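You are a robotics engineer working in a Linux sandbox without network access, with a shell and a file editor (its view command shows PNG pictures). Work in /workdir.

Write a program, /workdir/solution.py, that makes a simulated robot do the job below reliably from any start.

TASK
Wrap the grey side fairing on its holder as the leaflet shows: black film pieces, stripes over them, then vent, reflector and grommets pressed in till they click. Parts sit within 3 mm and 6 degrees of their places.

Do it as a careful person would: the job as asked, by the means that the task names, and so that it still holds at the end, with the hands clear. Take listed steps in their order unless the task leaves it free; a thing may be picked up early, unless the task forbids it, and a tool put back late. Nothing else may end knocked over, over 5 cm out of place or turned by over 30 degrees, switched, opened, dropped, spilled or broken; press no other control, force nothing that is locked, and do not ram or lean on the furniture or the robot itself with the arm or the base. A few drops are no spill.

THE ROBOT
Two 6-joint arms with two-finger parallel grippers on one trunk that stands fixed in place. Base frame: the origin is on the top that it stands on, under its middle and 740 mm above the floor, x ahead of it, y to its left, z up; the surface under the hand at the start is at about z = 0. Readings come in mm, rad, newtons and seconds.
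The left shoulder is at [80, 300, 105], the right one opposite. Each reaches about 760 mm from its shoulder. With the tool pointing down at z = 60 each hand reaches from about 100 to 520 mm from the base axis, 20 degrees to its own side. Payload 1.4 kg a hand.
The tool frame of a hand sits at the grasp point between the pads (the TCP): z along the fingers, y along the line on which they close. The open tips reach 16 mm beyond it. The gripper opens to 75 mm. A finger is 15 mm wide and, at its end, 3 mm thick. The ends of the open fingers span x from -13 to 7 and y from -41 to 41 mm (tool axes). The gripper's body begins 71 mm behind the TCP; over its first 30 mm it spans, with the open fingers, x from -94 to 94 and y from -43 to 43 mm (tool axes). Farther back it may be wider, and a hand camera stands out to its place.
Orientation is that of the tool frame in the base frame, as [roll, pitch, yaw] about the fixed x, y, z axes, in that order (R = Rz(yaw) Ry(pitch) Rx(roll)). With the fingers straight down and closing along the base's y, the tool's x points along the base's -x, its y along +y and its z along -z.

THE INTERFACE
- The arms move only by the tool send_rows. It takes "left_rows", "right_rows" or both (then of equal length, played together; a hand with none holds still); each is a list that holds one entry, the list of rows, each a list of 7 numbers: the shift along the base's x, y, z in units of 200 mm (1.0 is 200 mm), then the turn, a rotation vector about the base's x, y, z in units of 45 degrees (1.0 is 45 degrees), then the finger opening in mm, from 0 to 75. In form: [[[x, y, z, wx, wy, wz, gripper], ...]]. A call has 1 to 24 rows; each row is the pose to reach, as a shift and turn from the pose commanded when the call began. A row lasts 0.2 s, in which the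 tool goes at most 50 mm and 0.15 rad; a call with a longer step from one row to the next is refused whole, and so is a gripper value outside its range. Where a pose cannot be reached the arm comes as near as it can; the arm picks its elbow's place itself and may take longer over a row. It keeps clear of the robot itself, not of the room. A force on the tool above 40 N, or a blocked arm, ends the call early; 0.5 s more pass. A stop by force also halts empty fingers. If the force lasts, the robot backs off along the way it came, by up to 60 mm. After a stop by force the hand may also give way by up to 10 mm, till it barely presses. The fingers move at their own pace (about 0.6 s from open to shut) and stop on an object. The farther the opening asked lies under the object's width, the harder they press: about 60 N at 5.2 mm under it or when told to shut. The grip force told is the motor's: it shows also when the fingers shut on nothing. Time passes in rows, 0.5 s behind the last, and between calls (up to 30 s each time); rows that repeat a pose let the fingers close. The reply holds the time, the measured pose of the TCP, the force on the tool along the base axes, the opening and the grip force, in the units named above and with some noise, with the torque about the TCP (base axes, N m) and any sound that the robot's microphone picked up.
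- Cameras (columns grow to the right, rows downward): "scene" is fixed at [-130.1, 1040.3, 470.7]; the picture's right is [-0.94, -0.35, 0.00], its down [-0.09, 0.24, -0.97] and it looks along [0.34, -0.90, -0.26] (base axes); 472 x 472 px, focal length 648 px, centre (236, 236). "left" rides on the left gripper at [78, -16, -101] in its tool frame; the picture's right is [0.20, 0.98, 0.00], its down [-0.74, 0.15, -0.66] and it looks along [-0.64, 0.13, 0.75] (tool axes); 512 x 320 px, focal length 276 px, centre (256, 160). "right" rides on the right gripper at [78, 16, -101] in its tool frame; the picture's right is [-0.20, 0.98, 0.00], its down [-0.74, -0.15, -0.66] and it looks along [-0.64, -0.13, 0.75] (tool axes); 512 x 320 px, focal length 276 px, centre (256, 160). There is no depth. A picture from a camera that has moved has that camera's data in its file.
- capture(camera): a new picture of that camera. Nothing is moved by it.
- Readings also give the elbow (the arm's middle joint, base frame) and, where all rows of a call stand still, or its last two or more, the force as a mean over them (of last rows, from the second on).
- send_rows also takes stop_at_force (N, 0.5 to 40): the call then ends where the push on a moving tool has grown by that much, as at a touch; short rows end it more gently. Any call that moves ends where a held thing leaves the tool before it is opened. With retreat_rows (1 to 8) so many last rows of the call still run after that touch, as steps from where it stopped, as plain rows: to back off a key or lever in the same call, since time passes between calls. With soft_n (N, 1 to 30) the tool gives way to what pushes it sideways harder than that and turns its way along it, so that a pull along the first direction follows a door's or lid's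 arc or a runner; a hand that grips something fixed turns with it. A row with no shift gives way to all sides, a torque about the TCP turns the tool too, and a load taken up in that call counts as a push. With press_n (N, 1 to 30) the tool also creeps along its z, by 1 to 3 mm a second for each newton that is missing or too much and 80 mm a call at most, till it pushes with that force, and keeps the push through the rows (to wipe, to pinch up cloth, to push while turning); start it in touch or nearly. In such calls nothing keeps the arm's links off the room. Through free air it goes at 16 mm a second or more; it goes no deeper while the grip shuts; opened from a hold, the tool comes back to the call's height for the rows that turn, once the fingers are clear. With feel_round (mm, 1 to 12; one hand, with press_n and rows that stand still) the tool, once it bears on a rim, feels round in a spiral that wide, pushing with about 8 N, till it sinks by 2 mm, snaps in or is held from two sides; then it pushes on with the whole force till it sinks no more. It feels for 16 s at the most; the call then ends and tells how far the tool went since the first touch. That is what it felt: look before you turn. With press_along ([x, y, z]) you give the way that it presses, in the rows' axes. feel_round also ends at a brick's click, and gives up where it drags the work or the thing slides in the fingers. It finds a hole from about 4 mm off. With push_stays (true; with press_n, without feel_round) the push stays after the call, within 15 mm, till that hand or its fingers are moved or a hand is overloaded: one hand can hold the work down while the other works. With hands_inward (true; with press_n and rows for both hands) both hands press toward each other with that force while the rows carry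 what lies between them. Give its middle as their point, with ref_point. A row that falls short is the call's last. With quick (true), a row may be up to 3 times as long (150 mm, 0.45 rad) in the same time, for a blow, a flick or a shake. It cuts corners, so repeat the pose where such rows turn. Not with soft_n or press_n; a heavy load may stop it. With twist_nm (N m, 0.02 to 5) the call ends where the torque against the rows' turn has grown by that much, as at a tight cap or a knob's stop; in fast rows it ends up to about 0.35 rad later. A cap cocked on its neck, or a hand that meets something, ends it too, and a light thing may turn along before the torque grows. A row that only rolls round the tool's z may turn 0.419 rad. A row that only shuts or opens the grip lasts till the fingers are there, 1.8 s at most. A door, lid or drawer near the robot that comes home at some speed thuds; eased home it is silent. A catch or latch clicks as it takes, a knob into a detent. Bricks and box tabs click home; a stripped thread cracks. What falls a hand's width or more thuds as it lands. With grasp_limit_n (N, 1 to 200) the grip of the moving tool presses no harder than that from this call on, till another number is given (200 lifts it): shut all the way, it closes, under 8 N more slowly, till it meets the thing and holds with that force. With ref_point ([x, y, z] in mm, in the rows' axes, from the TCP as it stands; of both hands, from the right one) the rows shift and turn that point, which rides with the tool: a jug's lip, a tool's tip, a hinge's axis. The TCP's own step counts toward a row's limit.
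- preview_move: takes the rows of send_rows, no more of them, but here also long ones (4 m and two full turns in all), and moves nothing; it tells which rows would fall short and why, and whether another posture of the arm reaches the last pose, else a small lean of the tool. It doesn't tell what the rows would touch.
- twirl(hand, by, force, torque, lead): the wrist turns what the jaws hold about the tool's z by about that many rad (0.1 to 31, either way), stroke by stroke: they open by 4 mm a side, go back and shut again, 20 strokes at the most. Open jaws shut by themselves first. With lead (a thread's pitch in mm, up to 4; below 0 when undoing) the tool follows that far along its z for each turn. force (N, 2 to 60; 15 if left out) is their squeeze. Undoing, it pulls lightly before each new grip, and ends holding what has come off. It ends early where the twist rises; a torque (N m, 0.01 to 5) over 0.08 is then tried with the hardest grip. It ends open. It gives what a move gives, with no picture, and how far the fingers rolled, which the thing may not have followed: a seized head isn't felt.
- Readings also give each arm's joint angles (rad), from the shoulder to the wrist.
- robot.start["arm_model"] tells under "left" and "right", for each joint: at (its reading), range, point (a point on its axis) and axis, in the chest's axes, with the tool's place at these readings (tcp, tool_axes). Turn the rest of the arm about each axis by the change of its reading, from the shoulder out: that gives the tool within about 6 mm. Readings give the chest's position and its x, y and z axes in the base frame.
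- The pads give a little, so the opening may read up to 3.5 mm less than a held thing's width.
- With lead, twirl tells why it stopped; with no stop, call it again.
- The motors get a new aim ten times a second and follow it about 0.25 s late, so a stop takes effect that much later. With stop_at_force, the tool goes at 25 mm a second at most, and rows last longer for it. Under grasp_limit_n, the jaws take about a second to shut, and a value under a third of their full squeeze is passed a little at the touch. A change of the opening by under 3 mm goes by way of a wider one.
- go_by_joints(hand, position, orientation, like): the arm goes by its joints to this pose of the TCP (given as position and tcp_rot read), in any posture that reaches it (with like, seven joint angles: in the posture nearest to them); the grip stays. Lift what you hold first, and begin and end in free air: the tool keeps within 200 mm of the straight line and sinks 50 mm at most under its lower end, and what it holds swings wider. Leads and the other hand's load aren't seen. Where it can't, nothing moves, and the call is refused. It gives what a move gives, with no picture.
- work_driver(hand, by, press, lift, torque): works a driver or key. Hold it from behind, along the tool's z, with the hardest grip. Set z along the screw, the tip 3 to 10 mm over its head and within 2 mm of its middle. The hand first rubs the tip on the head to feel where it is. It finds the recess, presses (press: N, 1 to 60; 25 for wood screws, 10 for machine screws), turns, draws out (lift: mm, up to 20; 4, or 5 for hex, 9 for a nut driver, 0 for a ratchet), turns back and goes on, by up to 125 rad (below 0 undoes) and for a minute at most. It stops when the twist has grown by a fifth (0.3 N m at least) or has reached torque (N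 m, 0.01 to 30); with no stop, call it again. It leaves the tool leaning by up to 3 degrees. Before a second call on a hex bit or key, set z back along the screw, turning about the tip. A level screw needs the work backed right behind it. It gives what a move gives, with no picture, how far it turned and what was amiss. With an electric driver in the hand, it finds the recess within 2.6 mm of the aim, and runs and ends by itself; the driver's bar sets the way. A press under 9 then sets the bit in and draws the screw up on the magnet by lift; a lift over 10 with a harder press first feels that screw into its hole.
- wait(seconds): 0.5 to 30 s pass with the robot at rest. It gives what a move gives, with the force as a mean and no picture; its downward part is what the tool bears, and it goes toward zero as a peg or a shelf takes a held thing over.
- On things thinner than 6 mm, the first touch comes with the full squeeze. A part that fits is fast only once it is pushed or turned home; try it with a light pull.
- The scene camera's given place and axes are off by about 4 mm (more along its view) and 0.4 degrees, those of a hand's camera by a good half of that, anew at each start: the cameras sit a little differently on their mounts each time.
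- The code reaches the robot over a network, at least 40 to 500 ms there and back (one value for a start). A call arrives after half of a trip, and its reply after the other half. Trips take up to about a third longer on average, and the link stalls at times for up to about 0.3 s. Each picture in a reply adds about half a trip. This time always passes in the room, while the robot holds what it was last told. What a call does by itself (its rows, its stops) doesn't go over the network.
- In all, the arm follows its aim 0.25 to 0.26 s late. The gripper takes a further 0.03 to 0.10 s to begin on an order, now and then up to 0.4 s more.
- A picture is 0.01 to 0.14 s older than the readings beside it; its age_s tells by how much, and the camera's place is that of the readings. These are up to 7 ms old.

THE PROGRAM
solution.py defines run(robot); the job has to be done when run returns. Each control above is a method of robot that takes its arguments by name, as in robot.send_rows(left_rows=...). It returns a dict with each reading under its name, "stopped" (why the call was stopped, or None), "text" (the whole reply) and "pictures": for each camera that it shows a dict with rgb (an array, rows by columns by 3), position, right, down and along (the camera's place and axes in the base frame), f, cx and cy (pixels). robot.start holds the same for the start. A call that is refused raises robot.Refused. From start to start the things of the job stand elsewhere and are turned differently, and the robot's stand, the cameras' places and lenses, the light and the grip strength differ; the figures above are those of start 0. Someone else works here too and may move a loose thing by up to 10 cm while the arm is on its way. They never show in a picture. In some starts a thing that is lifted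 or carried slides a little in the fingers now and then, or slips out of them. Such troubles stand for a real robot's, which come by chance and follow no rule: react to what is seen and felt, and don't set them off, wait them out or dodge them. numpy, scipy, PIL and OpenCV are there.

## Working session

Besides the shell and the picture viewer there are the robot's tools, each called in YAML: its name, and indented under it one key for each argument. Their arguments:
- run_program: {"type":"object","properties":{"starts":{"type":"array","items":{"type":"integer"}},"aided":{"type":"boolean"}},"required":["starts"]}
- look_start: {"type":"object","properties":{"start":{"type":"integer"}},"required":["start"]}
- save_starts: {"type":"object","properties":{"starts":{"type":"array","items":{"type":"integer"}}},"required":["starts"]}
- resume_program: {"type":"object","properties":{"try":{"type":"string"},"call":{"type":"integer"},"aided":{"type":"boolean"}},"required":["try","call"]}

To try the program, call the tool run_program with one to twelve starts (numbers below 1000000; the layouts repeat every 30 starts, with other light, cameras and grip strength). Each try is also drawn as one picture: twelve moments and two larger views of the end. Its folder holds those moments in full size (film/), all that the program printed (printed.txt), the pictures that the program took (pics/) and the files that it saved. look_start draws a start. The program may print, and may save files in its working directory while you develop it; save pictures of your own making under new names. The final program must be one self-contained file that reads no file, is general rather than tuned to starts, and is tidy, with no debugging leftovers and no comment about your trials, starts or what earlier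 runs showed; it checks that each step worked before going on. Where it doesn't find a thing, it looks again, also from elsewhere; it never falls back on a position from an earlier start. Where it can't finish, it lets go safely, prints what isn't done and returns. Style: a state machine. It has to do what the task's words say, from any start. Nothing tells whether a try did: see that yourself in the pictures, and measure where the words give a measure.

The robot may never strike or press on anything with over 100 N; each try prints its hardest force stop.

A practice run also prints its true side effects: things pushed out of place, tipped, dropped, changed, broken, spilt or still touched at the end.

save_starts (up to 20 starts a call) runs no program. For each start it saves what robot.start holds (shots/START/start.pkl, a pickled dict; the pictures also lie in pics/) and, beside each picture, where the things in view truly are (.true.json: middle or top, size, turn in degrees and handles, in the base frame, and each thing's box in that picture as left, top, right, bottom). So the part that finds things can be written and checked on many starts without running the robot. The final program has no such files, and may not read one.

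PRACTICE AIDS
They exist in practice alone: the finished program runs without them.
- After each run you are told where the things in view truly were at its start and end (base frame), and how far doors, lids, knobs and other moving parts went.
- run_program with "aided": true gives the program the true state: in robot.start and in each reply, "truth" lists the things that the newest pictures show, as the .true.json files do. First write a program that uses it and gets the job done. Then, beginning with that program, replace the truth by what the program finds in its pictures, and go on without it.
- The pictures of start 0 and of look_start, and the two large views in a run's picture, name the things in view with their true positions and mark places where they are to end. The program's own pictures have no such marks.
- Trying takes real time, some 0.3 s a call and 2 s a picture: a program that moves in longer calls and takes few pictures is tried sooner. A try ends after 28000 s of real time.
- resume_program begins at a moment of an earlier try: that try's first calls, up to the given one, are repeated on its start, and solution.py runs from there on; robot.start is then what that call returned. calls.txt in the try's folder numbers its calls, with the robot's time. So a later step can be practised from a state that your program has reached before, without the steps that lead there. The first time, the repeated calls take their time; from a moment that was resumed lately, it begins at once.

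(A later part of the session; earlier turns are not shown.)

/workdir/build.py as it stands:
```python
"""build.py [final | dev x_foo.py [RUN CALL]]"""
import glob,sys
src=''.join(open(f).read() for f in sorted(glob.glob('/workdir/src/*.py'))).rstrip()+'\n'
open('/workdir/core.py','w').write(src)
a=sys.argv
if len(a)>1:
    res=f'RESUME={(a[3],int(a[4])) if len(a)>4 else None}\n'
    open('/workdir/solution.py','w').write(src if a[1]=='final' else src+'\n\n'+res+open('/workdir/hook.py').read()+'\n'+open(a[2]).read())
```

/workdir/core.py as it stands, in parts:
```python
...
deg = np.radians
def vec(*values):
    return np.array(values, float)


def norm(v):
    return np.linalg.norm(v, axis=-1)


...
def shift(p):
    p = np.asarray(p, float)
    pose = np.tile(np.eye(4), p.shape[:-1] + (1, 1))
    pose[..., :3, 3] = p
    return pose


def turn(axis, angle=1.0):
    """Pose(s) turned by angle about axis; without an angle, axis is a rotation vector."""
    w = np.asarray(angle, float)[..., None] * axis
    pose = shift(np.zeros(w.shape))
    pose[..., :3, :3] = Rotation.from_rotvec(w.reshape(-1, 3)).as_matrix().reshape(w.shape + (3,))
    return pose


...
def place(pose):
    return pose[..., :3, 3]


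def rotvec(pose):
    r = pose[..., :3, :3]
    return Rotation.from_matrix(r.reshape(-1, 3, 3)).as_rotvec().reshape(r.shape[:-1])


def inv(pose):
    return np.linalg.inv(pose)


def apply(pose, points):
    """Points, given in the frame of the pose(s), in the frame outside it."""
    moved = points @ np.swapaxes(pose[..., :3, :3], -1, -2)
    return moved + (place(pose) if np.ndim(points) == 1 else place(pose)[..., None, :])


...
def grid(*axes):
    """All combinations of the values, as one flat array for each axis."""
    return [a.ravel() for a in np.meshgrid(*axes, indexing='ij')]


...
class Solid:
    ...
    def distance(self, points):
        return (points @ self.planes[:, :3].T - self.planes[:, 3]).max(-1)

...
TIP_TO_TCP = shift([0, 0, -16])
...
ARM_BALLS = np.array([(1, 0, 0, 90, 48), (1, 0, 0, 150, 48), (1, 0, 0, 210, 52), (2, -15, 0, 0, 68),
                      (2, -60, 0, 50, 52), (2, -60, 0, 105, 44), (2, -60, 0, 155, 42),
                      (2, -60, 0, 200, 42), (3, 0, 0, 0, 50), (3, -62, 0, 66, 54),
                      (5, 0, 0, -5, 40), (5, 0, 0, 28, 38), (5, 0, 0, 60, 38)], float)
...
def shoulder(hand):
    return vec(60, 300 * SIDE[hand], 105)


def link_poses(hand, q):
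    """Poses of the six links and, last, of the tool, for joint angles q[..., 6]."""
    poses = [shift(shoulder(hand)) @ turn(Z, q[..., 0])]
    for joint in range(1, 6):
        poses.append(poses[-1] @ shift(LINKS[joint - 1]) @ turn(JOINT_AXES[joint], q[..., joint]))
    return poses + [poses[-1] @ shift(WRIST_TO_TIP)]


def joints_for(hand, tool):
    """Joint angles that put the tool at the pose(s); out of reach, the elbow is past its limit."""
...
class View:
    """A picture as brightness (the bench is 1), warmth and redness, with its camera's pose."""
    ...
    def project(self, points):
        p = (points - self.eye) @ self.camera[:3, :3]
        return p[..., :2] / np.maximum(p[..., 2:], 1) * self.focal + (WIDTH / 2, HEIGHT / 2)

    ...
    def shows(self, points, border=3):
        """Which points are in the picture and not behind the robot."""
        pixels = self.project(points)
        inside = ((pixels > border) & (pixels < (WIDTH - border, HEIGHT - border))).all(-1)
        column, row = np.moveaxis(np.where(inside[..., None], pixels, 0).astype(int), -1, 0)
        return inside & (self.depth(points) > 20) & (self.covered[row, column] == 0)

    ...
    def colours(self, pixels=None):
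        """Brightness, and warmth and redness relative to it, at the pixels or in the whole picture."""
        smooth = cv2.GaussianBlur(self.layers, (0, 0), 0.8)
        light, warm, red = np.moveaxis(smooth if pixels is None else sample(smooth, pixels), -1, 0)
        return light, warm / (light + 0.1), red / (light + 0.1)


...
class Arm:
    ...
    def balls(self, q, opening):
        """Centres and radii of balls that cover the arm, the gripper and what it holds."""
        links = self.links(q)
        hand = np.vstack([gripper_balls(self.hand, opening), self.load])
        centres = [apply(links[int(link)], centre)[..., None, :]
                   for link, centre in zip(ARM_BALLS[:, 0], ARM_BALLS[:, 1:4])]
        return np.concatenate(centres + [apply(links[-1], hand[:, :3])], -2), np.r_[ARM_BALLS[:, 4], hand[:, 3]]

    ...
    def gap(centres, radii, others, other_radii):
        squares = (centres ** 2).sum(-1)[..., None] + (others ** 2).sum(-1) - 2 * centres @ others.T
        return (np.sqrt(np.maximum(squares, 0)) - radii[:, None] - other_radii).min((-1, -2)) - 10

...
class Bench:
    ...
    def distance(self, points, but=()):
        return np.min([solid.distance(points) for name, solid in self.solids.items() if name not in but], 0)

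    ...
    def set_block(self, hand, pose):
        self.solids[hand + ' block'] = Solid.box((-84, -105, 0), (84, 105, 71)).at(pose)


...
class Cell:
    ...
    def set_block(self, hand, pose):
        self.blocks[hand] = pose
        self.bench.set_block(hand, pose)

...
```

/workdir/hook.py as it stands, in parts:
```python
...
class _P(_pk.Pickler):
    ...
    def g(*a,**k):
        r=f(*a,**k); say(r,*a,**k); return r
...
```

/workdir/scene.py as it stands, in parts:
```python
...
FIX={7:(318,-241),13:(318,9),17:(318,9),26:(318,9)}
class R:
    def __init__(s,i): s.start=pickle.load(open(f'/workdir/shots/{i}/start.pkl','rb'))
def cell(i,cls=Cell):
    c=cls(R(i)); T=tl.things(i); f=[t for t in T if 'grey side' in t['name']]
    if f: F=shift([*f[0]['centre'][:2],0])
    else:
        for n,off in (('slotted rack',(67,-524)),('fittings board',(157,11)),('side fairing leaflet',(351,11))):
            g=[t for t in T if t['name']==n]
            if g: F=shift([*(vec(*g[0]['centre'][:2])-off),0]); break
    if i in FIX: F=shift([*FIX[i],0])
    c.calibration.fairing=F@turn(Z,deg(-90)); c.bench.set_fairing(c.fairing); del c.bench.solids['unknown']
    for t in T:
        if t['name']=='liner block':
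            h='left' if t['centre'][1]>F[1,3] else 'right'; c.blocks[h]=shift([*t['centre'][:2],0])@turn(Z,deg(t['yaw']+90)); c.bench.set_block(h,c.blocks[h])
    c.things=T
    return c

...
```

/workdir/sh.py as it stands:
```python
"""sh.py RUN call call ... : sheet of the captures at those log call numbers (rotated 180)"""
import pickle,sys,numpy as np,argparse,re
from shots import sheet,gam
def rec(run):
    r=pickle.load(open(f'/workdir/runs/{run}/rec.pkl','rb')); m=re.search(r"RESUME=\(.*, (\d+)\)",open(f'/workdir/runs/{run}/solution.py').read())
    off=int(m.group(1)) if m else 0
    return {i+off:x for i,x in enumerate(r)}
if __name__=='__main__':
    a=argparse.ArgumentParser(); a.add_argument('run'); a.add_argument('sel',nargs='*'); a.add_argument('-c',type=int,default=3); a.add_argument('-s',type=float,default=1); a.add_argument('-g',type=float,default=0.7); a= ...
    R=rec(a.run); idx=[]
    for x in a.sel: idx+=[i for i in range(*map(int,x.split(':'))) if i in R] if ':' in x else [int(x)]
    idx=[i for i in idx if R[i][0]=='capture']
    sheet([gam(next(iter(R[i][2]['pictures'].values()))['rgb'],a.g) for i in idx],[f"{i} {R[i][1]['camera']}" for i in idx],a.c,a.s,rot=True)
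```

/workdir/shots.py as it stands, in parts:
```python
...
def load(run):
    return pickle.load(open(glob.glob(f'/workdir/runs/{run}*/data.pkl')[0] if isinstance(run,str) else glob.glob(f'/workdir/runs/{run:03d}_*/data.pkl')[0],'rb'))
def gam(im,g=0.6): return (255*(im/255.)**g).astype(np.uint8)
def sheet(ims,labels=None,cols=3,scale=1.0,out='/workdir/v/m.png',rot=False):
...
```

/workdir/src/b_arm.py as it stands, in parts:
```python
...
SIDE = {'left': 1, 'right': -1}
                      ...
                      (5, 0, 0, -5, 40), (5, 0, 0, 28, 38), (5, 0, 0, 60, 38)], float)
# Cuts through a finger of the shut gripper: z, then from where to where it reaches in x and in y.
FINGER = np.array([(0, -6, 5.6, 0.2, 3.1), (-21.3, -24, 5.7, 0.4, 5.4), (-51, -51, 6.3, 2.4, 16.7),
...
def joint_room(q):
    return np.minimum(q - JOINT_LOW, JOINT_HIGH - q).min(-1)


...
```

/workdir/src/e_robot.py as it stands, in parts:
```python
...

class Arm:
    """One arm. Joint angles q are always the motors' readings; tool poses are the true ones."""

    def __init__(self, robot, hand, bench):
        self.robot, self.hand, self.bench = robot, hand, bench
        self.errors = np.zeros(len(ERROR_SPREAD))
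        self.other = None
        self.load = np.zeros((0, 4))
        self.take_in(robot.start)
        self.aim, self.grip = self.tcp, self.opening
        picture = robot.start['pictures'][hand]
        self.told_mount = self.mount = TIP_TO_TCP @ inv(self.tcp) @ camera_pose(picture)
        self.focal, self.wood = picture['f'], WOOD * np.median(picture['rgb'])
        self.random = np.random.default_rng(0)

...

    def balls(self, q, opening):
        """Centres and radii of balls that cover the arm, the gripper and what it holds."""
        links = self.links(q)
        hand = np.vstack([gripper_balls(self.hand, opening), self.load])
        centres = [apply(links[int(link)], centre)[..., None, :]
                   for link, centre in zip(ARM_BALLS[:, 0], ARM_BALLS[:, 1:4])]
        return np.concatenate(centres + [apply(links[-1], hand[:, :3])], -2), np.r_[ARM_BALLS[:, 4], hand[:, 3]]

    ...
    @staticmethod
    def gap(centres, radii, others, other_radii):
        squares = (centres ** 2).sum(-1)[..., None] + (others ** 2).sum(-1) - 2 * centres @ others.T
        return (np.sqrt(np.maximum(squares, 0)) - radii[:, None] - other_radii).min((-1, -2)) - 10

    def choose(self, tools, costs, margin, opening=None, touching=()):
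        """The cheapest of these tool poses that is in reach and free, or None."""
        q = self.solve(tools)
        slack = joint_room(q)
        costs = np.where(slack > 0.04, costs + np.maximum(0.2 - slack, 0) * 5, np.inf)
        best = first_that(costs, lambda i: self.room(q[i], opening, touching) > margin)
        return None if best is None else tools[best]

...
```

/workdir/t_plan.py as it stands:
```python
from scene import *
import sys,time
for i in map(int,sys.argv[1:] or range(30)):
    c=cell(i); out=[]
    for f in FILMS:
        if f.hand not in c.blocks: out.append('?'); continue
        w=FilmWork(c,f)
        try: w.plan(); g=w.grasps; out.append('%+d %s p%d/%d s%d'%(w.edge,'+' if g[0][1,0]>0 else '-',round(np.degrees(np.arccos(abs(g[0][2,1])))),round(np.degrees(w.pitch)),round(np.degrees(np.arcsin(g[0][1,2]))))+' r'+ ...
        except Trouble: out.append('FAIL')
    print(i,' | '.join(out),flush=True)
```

```bash
cd /workdir; grep trouble runs/031*/log.txt | cut -c1-150; cat > t_prev.py <<'E'
from scene import *
import re,collections
out=pickle.load(open('runs/031_start33/prev.pkl','rb'))
Q=[];L=[];O=[]
for name,path,oq,r in out:
    if r.startswith('every'): Q+=list(path[5:]); L+=[0]*7; continue
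    m=re.search(r'\(row (\d+): the arm would meet the (\w+).*?short by ([\d.]+) mm',r)
    if not m: print(r[:200]); continue
    k=int(m.group(1))-1; Q+=list(path[max(k-3,0):k+1]); L+=[0]*(k-max(k-3,0))+[1 if m.group(2)=='robot' else 2]
Q=np.array(Q);L=np.array(L); print(np.bincount(L))
c=cell(3); a=c.arms['right']; b=c.arms['left']
centres,radii=a.balls(Q,0)
wrist=slice(len(ARM_BALLS)-4,None)
trunk=np.concatenate([centres[:,:3],np.tile(shoulder(a.hand)-25*Z,(len(Q),1,1))],1)
D=norm(centres[:,wrist,None]-trunk[:,None])-radii[wrist,None]-55
own=D.min((1,2)); g=a.gap(centres,radii,*b.balls(out[0][2],75))
pole=(c.bench.solids['pole'].distance(centres)-radii).min(-1)
print('other: bad',np.sort(g[L==2])[-12:],' good',np.sort(g[L==0])[:12])
bad=np.flatnonzero(L==1)
for i in bad[np.argsort(-np.minimum(own,pole)[bad])][:30]:
    j,k=np.unravel_index(D[i].argmin(),D[i].shape)
    print(f'own {own[i]:.0f} pole {pole[i]:.0f} gap {g[i]:.0f} ball {j} trunk {k} q',np.degrees(Q[i]).round(),'ball at',(centres[i,wrist][j]-shoulder('right')).round(),radii[wrist][j].round())
print('good',np.sort(own[L==0])[:40:2])
pickle.dump((Q,L),open('prevql.pkl','wb'))
E
python3 t_prev.py
```

```text
runs/031_start23/log.txt:[94] trouble the right arm was stopped on its way
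runs/031_start26/log.txt:[94] trouble the right arm was stopped on its way
runs/031_start29/log.txt:[90] trouble the right arm was stopped on its way
right hand would fall short: row 12 (row 12: joint 2 at its end (1 is at the shoulder); short by 5.0 mm and 1.222 rad; another posture of the arm reaches the last pose)
right hand would fall short: row 10, 11, 12 (row 10: the arm can't take that pose from this posture; short by 5.0 mm and 0.035 rad; another posture of the arm reaches the last pose)
right hand would fall short: row 12 (row 12: joint 2 at its end (1 is at the shoulder); short by 5.0 mm and 1.361 rad; another posture of the arm reaches the last pose)
right hand would fall short: row 12 (row 12: joint 2, 6 at its end (1 is at the shoulder); short by 2.0 mm and 0.803 rad; another posture of the arm reaches the last pose)
right hand would fall short: row 12 (row 12: the arm is stretched; short by 47.0 mm and 4.136 rad; another posture of the arm reaches the last pose)
right hand would fall short: row 12 (row 12: the arm is stretched; short by 49.0 mm and 4.032 rad; another posture of the arm reaches the last pose)
right hand would fall short: row 12 (row 12: the arm is stretched; short by 46.0 mm and 4.049 rad; another posture of the arm reaches the last pose)
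[2385   90   26]
other: bad [ 1.36  1.7   5.79  7.82  9.23  9.93 17.58 19.39 21.42 21.47 23.62 44.02]  good [-28.91 -28.45 -28.11 -26.05 -24.62 -24.45 -22.76 -22.4  -22.36 -22.09 -21.19 -21.02]
own 50 pole 202 gap 477 ball 153 trunk 0 q [-38.   4. 131.  75.  17.  55.] ball at [ 90. -85.  18.] 16.0
own 39 pole 189 gap 462 ball 95 trunk 3 q [-46.  -2. 137.  68.   2.  35.] ball at [ 71. -68. -28.] 4.0
own 32 pole 133 gap 442 ball 153 trunk 3 q [-10. -68. 146.  67.  31.  91.] ball at [ 71. -20.  47.] 16.0
own 29 pole 179 gap 464 ball 146 trunk 3 q [   4.  -66.  147.   61.   11. -114.] ball at [74. 12. 41.] 16.0
own 29 pole 29 gap 321 ball 2 trunk 3 q [-43. -61. 162.  50.  47. 101.] ball at [ 48. -74.  59.] 38.0
own 27 pole 175 gap 446 ball 146 trunk 3 q [-13.  -5. 155.  56.  49. -68.] ball at [ 72. -53. -66.] 16.0
own 36 pole 26 gap 290 ball 85 trunk 3 q [ 68. -14. 138.  80.   8. -75.] ball at [47. 80. -1.] 4.0
own 26 pole 111 gap 387 ball 155 trunk 3 q [-22. -44. 141.  76. -19. -86.] ball at [ 60. -35.  42.] 16.0
own 25 pole 87 gap 357 ball 156 trunk 3 q [ 18. -50. 168.  -1. -64.  -1.] ball at [ 60.  83. -46.] 24.0
own 25 pole 28 gap 328 ball 1 trunk 3 q [ 23. -37. 166.  37. -74.  93.] ball at [99. 37. 32.] 40.0
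own 25 pole 96 gap 398 ball 155 trunk 3 q [ 36. -59. 142.  76. -25. -92.] ball at [50. 33. 50.] 16.0
own 25 pole 151 gap 420 ball 61 trunk 3 q [-59. -12. 136.  82. -20. -74.] ball at [ 50. -66. -24.] 3.0
own 22 pole 176 gap 468 ball 152 trunk 3 q [  4. -56. 149.  71.  34. -51.] ball at [ 60. -37.  36.] 16.0
own 21 pole 127 gap 422 ball 146 trunk 3 q [ 39. -67. 149.  76.  46. -62.] ball at [70. 20. 31.] 16.0
own 18 pole 75 gap 379 ball 149 trunk 3 q [ 75. -71. 162.  51.   3. -96.] ball at [ 18.  86. -13.] 16.0
own 16 pole 113 gap 401 ball 156 trunk 3 q [ 26. -80. 144.  40. -22.  -7.] ball at [34. 43. 53.] 24.0
own 16 pole 97 gap 375 ball 155 trunk 3 q [-26. -46. 142.  80. -31. -81.] ball at [ 51. -10.  45.] 16.0
own 16 pole 102 gap 413 ball 63 trunk 3 q [ 14. -17. 136.  85.  23.  78.] ball at [ 73.   3. -13.] 3.0
own 16 pole 55 gap 360 ball 153 trunk 3 q [ 53. -36. 151.  65.  48.  76.] ball at [76. 28.  6.] 16.0
own 16 pole 40 gap 337 ball 146 trunk 3 q [ 70. -43. 142.  80.  28. -99.] ball at [29. 46. 43.] 16.0
own 16 pole 210 gap 482 ball 144 trunk 3 q [-63.   2. 150.  70. -60.  78.] ball at [ 78. -37. -26.] 16.0
own 15 pole 109 gap 423 ball 153 trunk 3 q [ 14. -65. 152.  59. -26.  32.] ball at [54. 48. 22.] 16.0
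own 15 pole 97 gap 411 ball 156 trunk 0 q [ 29. -17. 134.  80.  -6. -46.] ball at [ 82. -37.  87.] 24.0
own 14 pole 135 gap 448 ball 156 trunk 3 q [ 13. -41. 139.  50. -15. -15.] ball at [63. 14. 42.] 24.0
own 12 pole 153 gap 420 ball 144 trunk 3 q [-31. -15. 146.  80. -49.  82.] ball at [74. -1. 12.] 16.0
own 12 pole 131 gap 435 ball 156 trunk 3 q [  1. -31. 140.  55. -52. -21.] ball at [54. 30. 41.] 24.0
own 11 pole 57 gap 339 ball 156 trunk 0 q [-37. -53. 143.  72. -31.  18.] ball at [29. 75. 91.] 24.0
own 11 pole 112 gap 391 ball 153 trunk 3 q [-21. -46. 154.  58. -35.  30.] ball at [75. 19.  2.] 16.0
own 11 pole 167 gap 463 ball 156 trunk 3 q [  6. -57. 140.  53.  -4.   5.] ball at [34. 34. 51.] 24.0
own 10 pole 74 gap 342 ball 156 trunk 3 q [ 52. -33. 145.  39.  10.  -7.] ball at [58. 58.  8.] 24.0
good [-20.26 -17.58 -16.15 -16.   -15.51 -14.32 -13.52 -12.66 -11.98 -10.62  -9.62  -8.57  -7.91  -5.87  -5.31  -4.61  -3.62  -3.15  -3.04  -2.91]
```

```bash
cd /workdir; grep -h -B1 trouble runs/031*/log.txt | grep '!' | cut -c1-330; cat > t_prev2.py <<'E'
from scene import *
from scipy.optimize import least_squares
Q,L=pickle.load(open('prevql.pkl','rb')); keep=L<2; Q,L=Q[keep],L[keep]
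lk=link_poses('right',Q); S=shoulder('right')
c=cell(3); a=c.arms['right']; centres,radii=a.balls(Q,0); pole=(c.bench.solids['pole'].distance(centres)-radii).min(-1)
keep=pole>30; Q,L=Q[keep],L[keep]; lk=link_poses('right',Q); print(np.bincount(L))
def seg(p,a,b):
    d=b-a; t=np.clip(((p-a)*d).sum(-1)/(d*d).sum(-1),0,1); return norm(p-a-t[...,None]*d)
def dist(x):
    out=[]
    for cx,cy,cz,r in x[4:].reshape(-1,4):
        p=apply(lk[-1],vec(cx,cy,cz))
        out.append(seg(p,S*(1,1,0),S*(1,1,0)+x[0]*Z)-r-x[1]); out.append(seg(p,place(lk[1]),place(lk[2]))-r-x[2])
    return np.min(out,0)
def res(x,x0):
    d=dist(x); m=np.where(L==1,3*np.maximum(d+1,0),np.maximum(1-d,0)); return np.r_[m,(x-x0)*0.03]
rng=np.random.default_rng(0); best=[]
for n in (3,4,5,6):
  bb=[]
  for t in range(14):
    x0=np.r_[100,55,50,0,np.array([(-44,0,-90,60),(80,16,-122,30),(-10,0,-30,25),(-44,0,-180,45),(-80,0,-80,30),(0,0,-80,30)][:n]).ravel()]
    r=least_squares(res,x0+rng.normal(0,12,len(x0))*(t>0),args=(x0,),max_nfev=60); bb.append((r.cost,r.x))
  cost,x=min(bb,key=lambda b:b[0]); d=dist(x); print(n,round(cost),x[:3].round(),x[4:].reshape(-1,4).round().tolist(),'bad',np.sort(d[L==1])[-5:],'good',np.sort(d[L==0])[:5])
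E
python3 t_prev2.py
```

```text
[94]   ! send_rows ['right_rows'] right hand out of reach, approached as far as the arm can: row 9 (row 9: the arm would meet the robot's body; short by 1.0 mm and 0.122 rad)
[94]   ! send_rows ['right_rows'] right hand out of reach, approached as far as the arm can: row 9 (row 9: the arm would meet the robot's body; short by 4.0 mm and 0.087 rad)
[90]   ! send_rows ['right_rows'] right hand out of reach, approached as far as the arm can: row 8 (row 8: the arm would meet the robot's body; short by 2.0 mm and 0.087 rad)
[2070   80]
3 1901 [84. 68. 46.] [[-48.0, -4.0, -72.0, 73.0], [82.0, 18.0, -131.0, 16.0], [-24.0, -9.0, 56.0, 35.0]] bad [0.5  0.62 4.17 4.7  8.41] good [-15.47 -13.6  -13.57 -11.92 -10.83]
4 1508 [93. 59. 34.] [[-57.0, -1.0, -63.0, 79.0], [83.0, 21.0, -132.0, 25.0], [-19.0, -23.0, 78.0, 36.0], [9.0, -65.0, -74.0, 9.0]] bad [0.8  0.97 1.33 2.47 7.41] good [-17.04 -12.38 -11.39 -10.79 -10.79]
5 1737 [36. 60. 31.] [[-48.0, -3.0, -68.0, 89.0], [79.0, 18.0, -129.0, 33.0], [69.0, -85.0, -51.0, -21.0], [-44.0, -0.0, -180.0, 45.0], [-80.0, 0.0, -80.0, 30.0]] bad [0.58 1.56 2.3  2.51 7.15] good [-18.02 -15.02 -13.69 -12.94 -11.35]
6 1672 [98. 54. 24.] [[-46.0, -8.0, -75.0, 81.0], [83.0, 22.0, -130.0, 30.0], [-3.0, -14.0, 65.0, 27.0], [-36.0, 1.0, -172.0, 39.0], [-84.0, 72.0, -87.0, 5.0], [-8.0, -2.0, -85.0, 31.0]] bad [0.89 1.17 1.82 3.2  8.12] good [-17.45 -12.02 -11.96 -11.72 -11.35]
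```

```bash
cd /workdir; python3 - <<'E'
import re
s=open('src/b_arm.py').read()
s=s.rstrip('\n')+'''


def gripper_bulk(hand, opening):
    """Coarser balls on the gripper, as wide as the robot's guard against meeting itself takes it."""
    return np.array([(-48, 0, -72, 73), (82, -17 * SIDE[hand], -128, 26), (35, -10 * SIDE[hand], -126, 16)]
                    + [(x, sign * opening / 2, z, r) for x, z, r in ((0, -6, 5), (-8, -22, 15)) for sign in (1, -1)])


'''
open('src/b_arm.py','w').write(s)
s=open('src/e_robot.py').read()
a=s.index('    def balls(self'); b=s.index('    def choose(')
s=s[:a]+'''    def balls(self, q, opening, shape=gripper_balls):
        """Centres and radii of balls that cover the arm, the gripper and what it holds."""
        links = self.links(q)
        hand = np.vstack([shape(self.hand, opening), self.load])
        centres = [apply(links[int(link)], centre)[..., None, :]
                   for link, centre in zip(ARM_BALLS[:, 0], ARM_BALLS[:, 1:4])]
        return np.concatenate(centres + [apply(links[-1], hand[:, :3])], -2), np.r_[ARM_BALLS[:, 4], hand[:, 3]]

    def room(self, q, opening=None, touching=(), alone=False):
        """How far the arm stays from everything but the named things, for each row of q."""
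        opening = self.grip if opening is None else opening
        centres, radii = self.balls(q, opening)
        room = (self.bench.distance(centres, touching) - radii).min(-1)
        centres, radii = self.balls(q, opening, gripper_bulk)
        hand = centres[:, WRIST_BALL:], radii[WRIST_BALL:]
        room = np.minimum(room, gap(*hand, centres[:, :3], radii[:3]))
        room = np.minimum(room, gap(*hand, shoulder(self.hand) - np.outer((25, 60), Z), vec(69, 69)))
        if not alone:
            others, sizes = self.other.balls(np.vstack([self.other.q, *self.other.claim]), self.other.opening,
                                             gripper_bulk)
            room = np.minimum(room, gap(centres, radii, others.reshape(-1, 3), np.tile(sizes, len(others))))
        return np.where(joint_room(q) > 0.012, room, -np.inf)

'''+s[b:]
s=s.replace('''class Arm:
''','''def gap(centres, radii, others, other_radii):
    """The least distance between two sets of balls, with some allowance."""
    squares = ((centres ** 2).sum(-1)[..., None] + (others ** 2).sum(-1)[..., None, :]
               - 2 * centres @ np.swapaxes(others, -1, -2))
    return (np.sqrt(np.maximum(squares, 0)) - radii[:, None] - other_radii).min((-1, -2)) - 5


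class Arm:
''',1).replace('''        self.load = np.zeros((0, 4))
        self.take_in''','''        self.load, self.claim = np.zeros((0, 4)), []
        self.take_in''')
open('src/e_robot.py','w').write(s)
s=open('src/b_arm.py').read()
s=s.replace("# Cuts through a finger","WRIST_BALL = 9\n# Cuts through a finger")
open('src/b_arm.py','w').write(s)
E
python3 build.py; cat > t_prev3.py <<'E'
from scene import *
Q,L=pickle.load(open('prevql.pkl','rb')); out=pickle.load(open('runs/031_start33/prev.pkl','rb'))
c=cell(3); a=c.arms['right']; a.other.q=out[0][2]; c.bench.solids={'pole':c.bench.solids['pole']}
r=np.concatenate([a.room(Q[i:i+200],0) for i in range(0,len(Q),200)])
for k in (1,2): print(k,np.sort(r[L==k])[-8:],np.median(r[L==k]))
print(np.sort(r[L==0])[:200:15])
for i in np.flatnonzero((L==2)&(r>0)):
    ce,ra=a.balls(Q[i],0,gripper_bulk); o,orr=a.other.balls(a.other.q,75,gripper_bulk); D=norm(ce[:,None]-o)-ra[:,None]-orr; print(r[i].round(),np.unravel_index(D.argmin(),D.shape))
E
python3 t_prev3.py; time python3 t_plan.py 0 9 8 21 23 7 | cut -c1-150
```

```text
1 [ 0.56  1.94  2.77  3.54  3.75  6.18 10.47 21.89] -14.283629995380274
2 [-11.22 -11.08  -9.53  -4.16  -2.64   7.55  11.53  23.63] -27.108723275173457
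[-71.23 -46.22 -37.59 -26.39 -22.91 -20.02 -17.64 -15.83 -14.69 -13.54 -11.19  -9.3   -8.1   -7.29]
12.0 (np.int64(13), np.int64(19))
24.0 (np.int64(13), np.int64(0))
8.0 (np.int64(13), np.int64(2))
0 -1 + p30/35 s20 r0000000 | +1 + p65/35 s-10 r0000000 | +1 + p60/45 s10 r0000000 | +1 + p35/50 s-10 r0000000 | +1 - p50/50 s-10 r0000000 | +1 + p35/7
9 -1 + p35/35 s20 r0000000 | -1 + p42/30 s30 r1001000 | +1 - p40/70 s-10 r0000000 | +1 - p35/50 s-20 r0000000 | +1 - p40/35 s10 r0000000 | +1 + p35/35
8 ? | +1 + p35/30 s10 r0000000 | +1 - p35/45 s10 r0000000 | ? | +1 - p35/35 s10 r0000000 | ?
21 ? | -1 + p35/30 s10 r0000000 | -1 + p35/45 s20 r0000000 | ? | +1 + p50/35 s10 r0000000 | ?
23 ? | +1 + p45/35 s10 r0000000 | +1 - p40/55 s0 r0000000 | ? | +1 - p35/35 s10 r0000000 | ?
7 +1 + p35/35 s0 r0000000 | +1 + p35/35 s10 r0000000 | +1 - p35/45 s-10 r0000000 | +1 + p35/40 s-30 r0000000 | +1 + p35/35 s0 r0000000 | +1 + p35/35 s
real	0m15.742s
user	0m15.298s
sys	0m0.632s
```

```bash
cd /workdir; cat t_plan.py; cat > t_prev4.py <<'E'
from scene import *
import glob
c=cell(3); G=[];B=[]
for f in sorted(glob.glob('runs/029*/rec.pkl')+glob.glob('runs/031*/rec.pkl')):
    R=pickle.load(open(f,'rb'))
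    for n,(name,k,o) in enumerate(R):
        if name!='send_rows': continue
        for h in SIDE:
            if h+'_rows' not in k: continue
            q=vec(*o[h+'_joint angles']); q=np.r_[q[:2],q[3:]] if len(q)==7 else q
            T=shift(o[h+'_position']); T[:3,:3]=Rotation.from_euler('xyz',o[h+'_tcp_rot']).as_matrix(); q=joints_for(h,T@inv(TIP_TO_TCP))
            a=c.arms[h]; ce,ra=a.balls(q,0,gripper_bulk); hand=ce[WRIST_BALL:],ra[WRIST_BALL:]
            o2=np.vstack([ce[:3],shoulder(h)-np.outer((25,60),Z)]); D=norm(hand[0][:,None]-o2)-hand[1][:,None]-np.r_[ra[:3],69,69]-5
            j=np.unravel_index(D.argmin(),D.shape)
            if D.min()<4 or 'body' in o['text']: print(f[5:-8],n,h,'BODY' if 'body' in o['text'] else '',D.min().round(),j[0],j[1],np.degrees(q).round(),(hand[0][j[0]]-shoulder(h)).round())
E
python3 t_prev4.py
```

```text
from scene import *
import sys,time
for i in map(int,sys.argv[1:] or range(30)):
    c=cell(i); out=[]
    for f in FILMS:
        if f.hand not in c.blocks: out.append('?'); continue
        w=FilmWork(c,f)
        try: w.plan(); g=w.grasps; out.append('%+d %s p%d/%d s%d'%(w.edge,'+' if g[0][1,0]>0 else '-',round(np.degrees(np.arccos(abs(g[0][2,1])))),round(np.degrees(w.pitch)),round(np.degrees(np.arcsin(g[0][1,2]))))+' r'+''.join(str(int(abs(x[1,1])>0.01)) for x in g))
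        except Trouble: out.append('FAIL')
    print(i,' | '.join(out),flush=True)
029_start0 62 right BODY -5.0 5 0 [ -5. -17. 134.  64. -45. -17.] [63. 18. 70.]
031_start23 94 right BODY 3.0 5 3 [ -5. -22. 136.  54.   0.  -2.] [73.  5. 48.]
031_start24 64 left  3.0 4 3 [-38. -15. 132.  84. -21.  64.] [129. -55.  29.]
031_start26 94 right BODY 4.0 5 3 [ -3. -33. 137.  55.  -2.   2.] [59. 20. 57.]
031_start29 90 right BODY 4.0 5 0 [-31. -18. 134.  59.  -2.  -4.] [ 65. -27.  59.]
```

```bash
cd /workdir; sed -i 's/(82, -17 \* SIDE\[hand\], -128, 26)/(81, -17 * SIDE[hand], -126, 34)/' src/b_arm.py; python3 - <<'E'
s=open('scene.py').read()
s=s.replace("    c.things=T\n","    if i in RB: c.set_block('right',shift([*RB[i][:2],0])@turn(Z,deg(RB[i][2]+90)))\n    c.things=T\n").replace("class R:","RB={8:(451,-378,-96),21:(454,-399,-87),23:(459,-430,-90)}\nclass R:")
open('scene.py','w').write(s)
E
python3 build.py; python3 t_prev4.py; python3 t_plan.py 0 9 8 21 23 7 | cut -c1-180
cat > pv.py <<'E'
"""the search and close-up views of run 031"""
from scene import *
from sh import rec
from shots import sheet,gam,zoom
def load(i,run='031'):
    R=rec(f'{run}_start{i}'); views,F,blocks,focal=pickle.load(open(f'runs/{run}_start{i}/views.pkl','rb')); out=[]
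    for tag,n,hand,cam,cov,wood,tool,truth in views:
        rgb=R[n][2]['pictures'][hand]['rgb']; v=View(rgb.astype(np.float32),wood,focal,cam); v.covered=cov; v.tool=tool; v.rgb=rgb; v.tag=tag; v.truth=truth; v.hand=hand; v.n=n; out.append(v)
    return out,F,blocks
LAY=(1,2,3,7,8,16,21,23,24,26,29)
def crop(v,p,half=32,sc=4):
    u=v.project(vec(*p)).round().astype(int); im=cv2.copyMakeBorder(v.rgb,100,100,100,100,0)
    return cv2.resize(gam(np.ascontiguousarray(im[u[1]+100-half:u[1]+100+half,u[0]+100-half:u[0]+100+half][::-1,::-1]),0.55),None,fx=sc,fy=sc,interpolation=cv2.INTER_CUBIC)
if __name__=='__main__':
    import sys
    ims=[];lab=[]
    for i in LAY:
        for v in load(i)[0]:
            if v.tag!='search' and sys.argv[1] in v.tag[0]: ims.append(crop(v,v.tag[1],int(sys.argv[2]),int(sys.argv[3]))); lab.append(f'{i} z{v.tag[1][2]:.0f}')
    sheet(ims,lab,cols=int(sys.argv[4]))
E
python3 pv.py grommet 30 2 10
```

```text
029_start0 62 right BODY -12.0 5 0 [ -5. -17. 134.  64. -45. -17.] [64. 20. 69.]
031_start23 94 right BODY -5.0 5 3 [ -5. -22. 136.  54.   0.  -2.] [75.  5. 46.]
031_start24 64 left  3.0 4 3 [-38. -15. 132.  84. -21.  64.] [129. -55.  29.]
031_start26 94 right BODY -5.0 5 3 [ -3. -33. 137.  55.  -2.   2.] [61. 20. 56.]
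031_start29 90 right BODY -3.0 5 0 [-31. -18. 134.  59.  -2.  -4.] [ 66. -27.  57.]
0 -1 + p30/35 s20 r0000000 | +1 + p65/35 s-10 r0000000 | +1 + p60/45 s10 r0000000 | -1 + p35/50 s-10 r0000000 | +1 - p50/50 s-10 r0000000 | +1 + p35/70 s-20 r0000001
9 -1 + p35/35 s20 r0000000 | -1 + p42/30 s30 r1001000 | +1 - p40/70 s-10 r0000000 | +1 - p35/50 s-20 r0000000 | +1 - p40/35 s10 r0000000 | +1 + p35/35 s0 r0000000
8 +1 + p35/35 s0 r0000000 | +1 + p35/30 s10 r0000000 | +1 - p35/45 s10 r0000000 | +1 + p35/40 s-20 r0000000 | +1 - p35/35 s10 r0000000 | +1 + p35/35 s0 r0000000
21 +1 + p35/35 s0 r0000000 | -1 + p35/30 s10 r0000000 | -1 + p35/45 s20 r0000000 | +1 + p35/50 s0 r0000000 | +1 + p55/35 s10 r0000000 | +1 + p35/35 s-10 r0000000
23 +1 + p35/35 s0 r0000000 | +1 + p45/35 s10 r0000000 | +1 - p40/55 s0 r0000000 | +1 + p35/40 s-20 r0000000 | +1 - p35/35 s10 r0000000 | +1 + p35/35 s-10 r0000000
7 +1 + p35/35 s0 r0000000 | +1 + p35/35 s10 r0000000 | +1 - p35/45 s-10 r0000000 | +1 + p35/40 s-30 r0000000 | +1 + p35/35 s0 r0000000 | +1 + p35/35 s-10 r0000000
```

View /workdir/v/m.png

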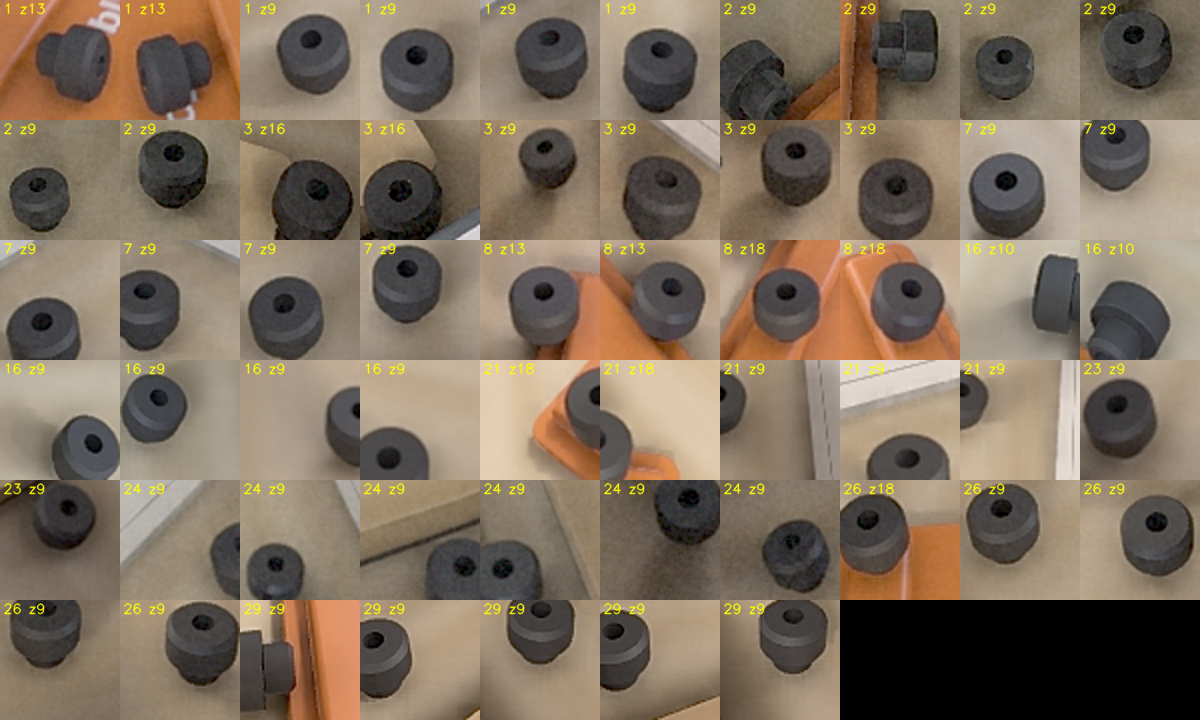

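```bash
cd /workdir; python3 - <<'E'
from pv import *
ims=[];lab=[]
for i in LAY:
    V,F,_=load(i); off=place(F)-place(cell(i).fairing); print(i,off,np.degrees(rotvec(F)[2]).round(1),end=' | ')
    for v in V:
        if v.tag!='search' and 'vent' in v.tag[0]: ims.append(crop(v,v.tag[1]+off,80,1.5)); lab.append(f'{i} z{v.tag[1][2]:.0f}')
sheet(ims,lab,cols=5)
ims=[];lab=[]
for i in LAY:
    V,F,_=load(i); off=place(F)-place(cell(i).fairing)
    for v in V:
        if v.tag!='search' and 'refl' in v.tag[0]: ims.append(crop(v,v.tag[1]+off,36,2)); lab.append(f'{i} z{v.tag[1][2]:.0f}')
sheet(ims,lab,cols=8,out='v/n.png')
E
```

```text
1 [-3.22 -3.43  0.  ] -90.0 | 2 [-0.25  2.33  0.  ] -89.2 | 3 [-6.49 -3.67  0.  ] -90.5 | 7 [-3.46  4.84  0.  ] -89.1 | 8 [-2.67  1.98  0.  ] -89.2 | 16 [-13.77   3.94   0.  ] -89.5 | 21 [-21.95   1.91   0.  ] -89.9 | 23 [1.43 2.96 0.  ] -89.7 | 24 [-14.01  -4.29   0.  ] -90.7 | 26 [4.24 0.55 0.  ] -90.0 | 29 [5.26 5.84 0.  ] -89.2 | 
```

View /workdir/v/m.png

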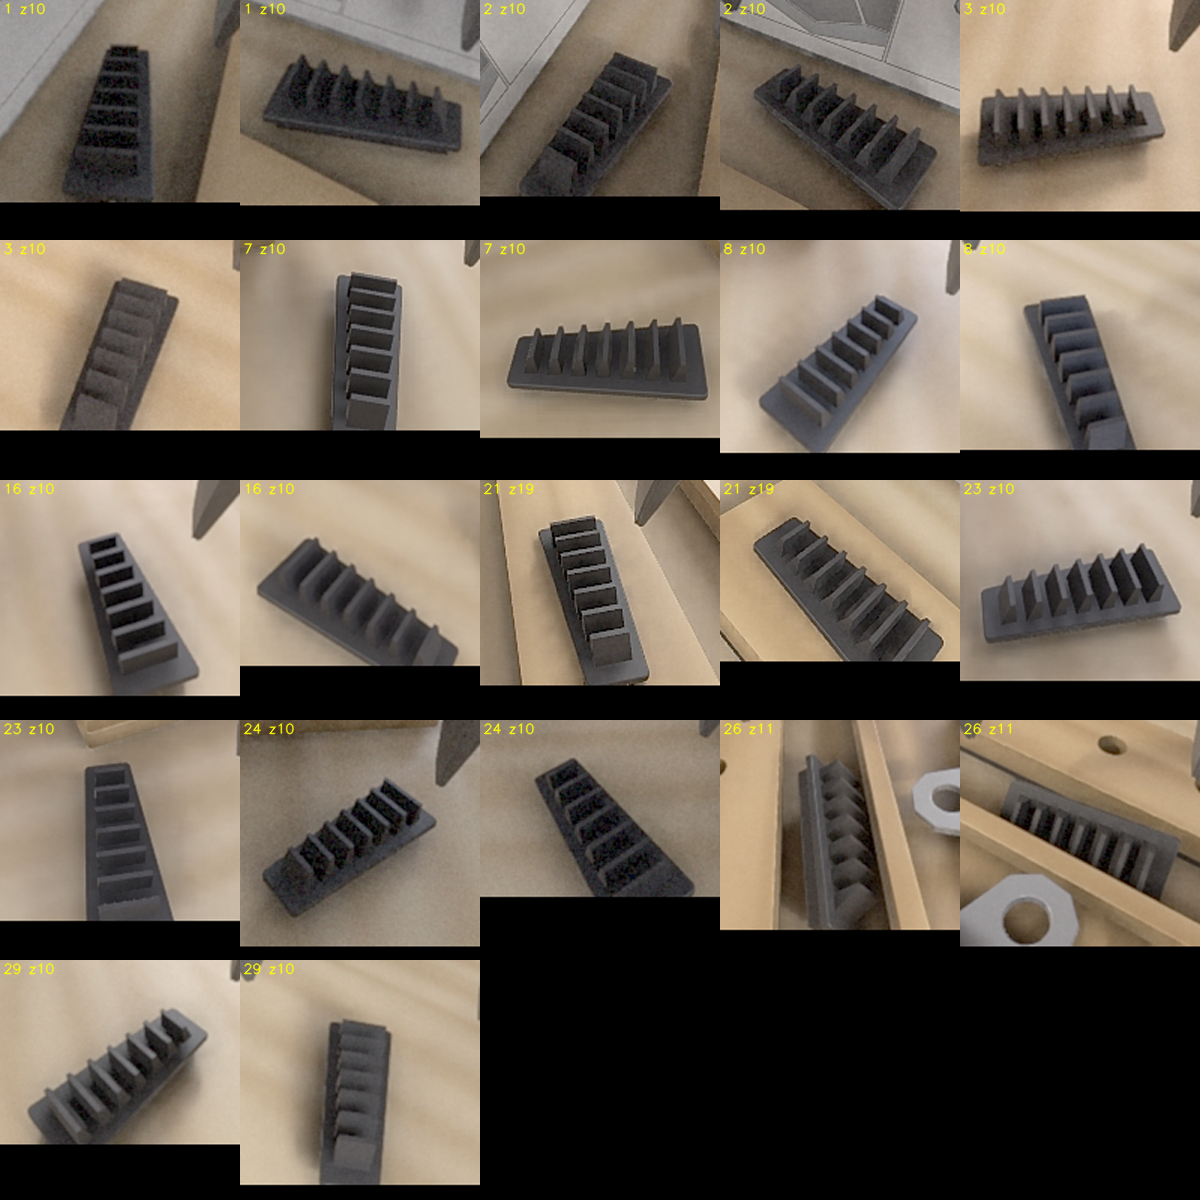

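View /workdir/v/n.png

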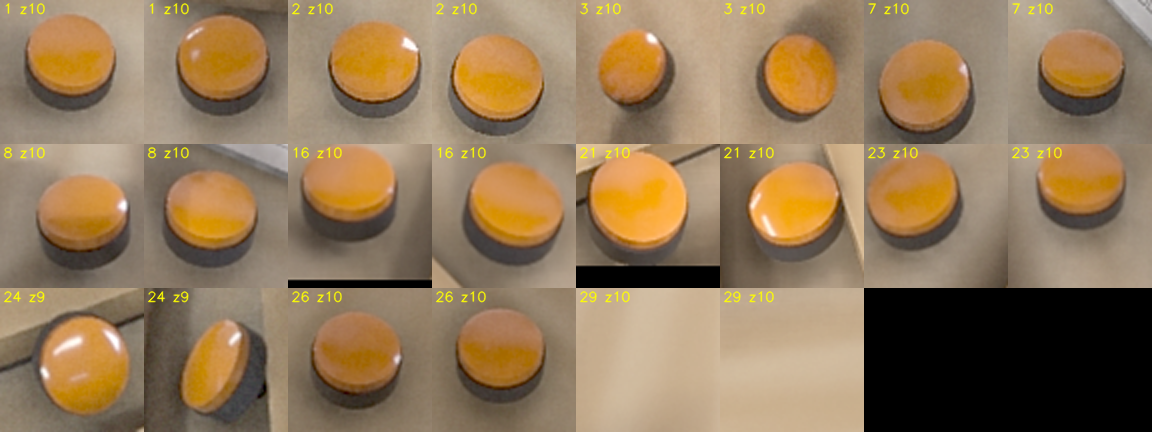

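```bash
cd /workdir; python3 - <<'E'
from pv import *
import collections
S=collections.defaultdict(list)
for i in LAY:
    V,F,_=load(i); off=place(F)-place(cell(i).fairing)
    for v in V:
        if v.tag!='search': continue
        for t in v.truth or []:
            k={'black vent grille':4,'rubber grommet':3,'orange reflector':9,'orange felt squeegee':0}.get(t['name'])
            if k is None: continue
            p=vec(*t['centre'])+off+k*Z
            if not v.shows(p[None],8)[0]: continue
            u=v.project(p[None]); 
            us=u+np.c_[tuple(grid(np.arange(-4,5),np.arange(-4,5)))]
            c=np.array(v.colours(us)).T
            c=c[np.argsort(c[:,0] if k in (3,4) else -c[:,1])[:25]]
            S[t['name']].append(np.median(c,0))
for n,a in S.items():
    a=np.array(a); a=np.c_[a,a[:,2]/a[:,1]]; print(n,len(a)); print(np.percentile(a,[3,15,50,85,97],axis=0).T)
V,F,_=load(23); V2=load(26)[0]
sheet([gam(v.rgb,0.7) for v in V[:6]+V2[:6]],[v.n for v in V[:6]+V2[:6]],3,0.8,rot=True)
E
```

```text
orange reflector 21
[[0.43 0.69 0.83 1.06 1.2 ]
 [0.96 1.2  1.35 1.54 1.61]
 [0.53 0.68 0.75 0.8  0.83]
 [0.49 0.51 0.54 0.56 0.58]]
rubber grommet 73
[[ 0.06  0.09  0.14  0.22  0.28]
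 [-0.07 -0.    0.05  0.11  0.34]
 [-0.03 -0.    0.03  0.06  0.16]
 [-1.24  0.2   0.51  0.94  4.82]]
orange felt squeegee 27
[[0.63 0.7  0.83 0.95 1.11]
 [0.64 0.81 1.06 1.32 1.41]
 [0.45 0.56 0.73 0.88 0.94]
 [0.66 0.67 0.69 0.72 0.72]]
black vent grille 15
[[  0.05   0.06   0.08   0.13   0.16]
 [ -0.06   0.02   0.05   0.1    0.13]
 [ -0.02   0.02   0.04   0.06   0.08]
 [-15.61   0.46   0.6    1.4    2.21]]
```

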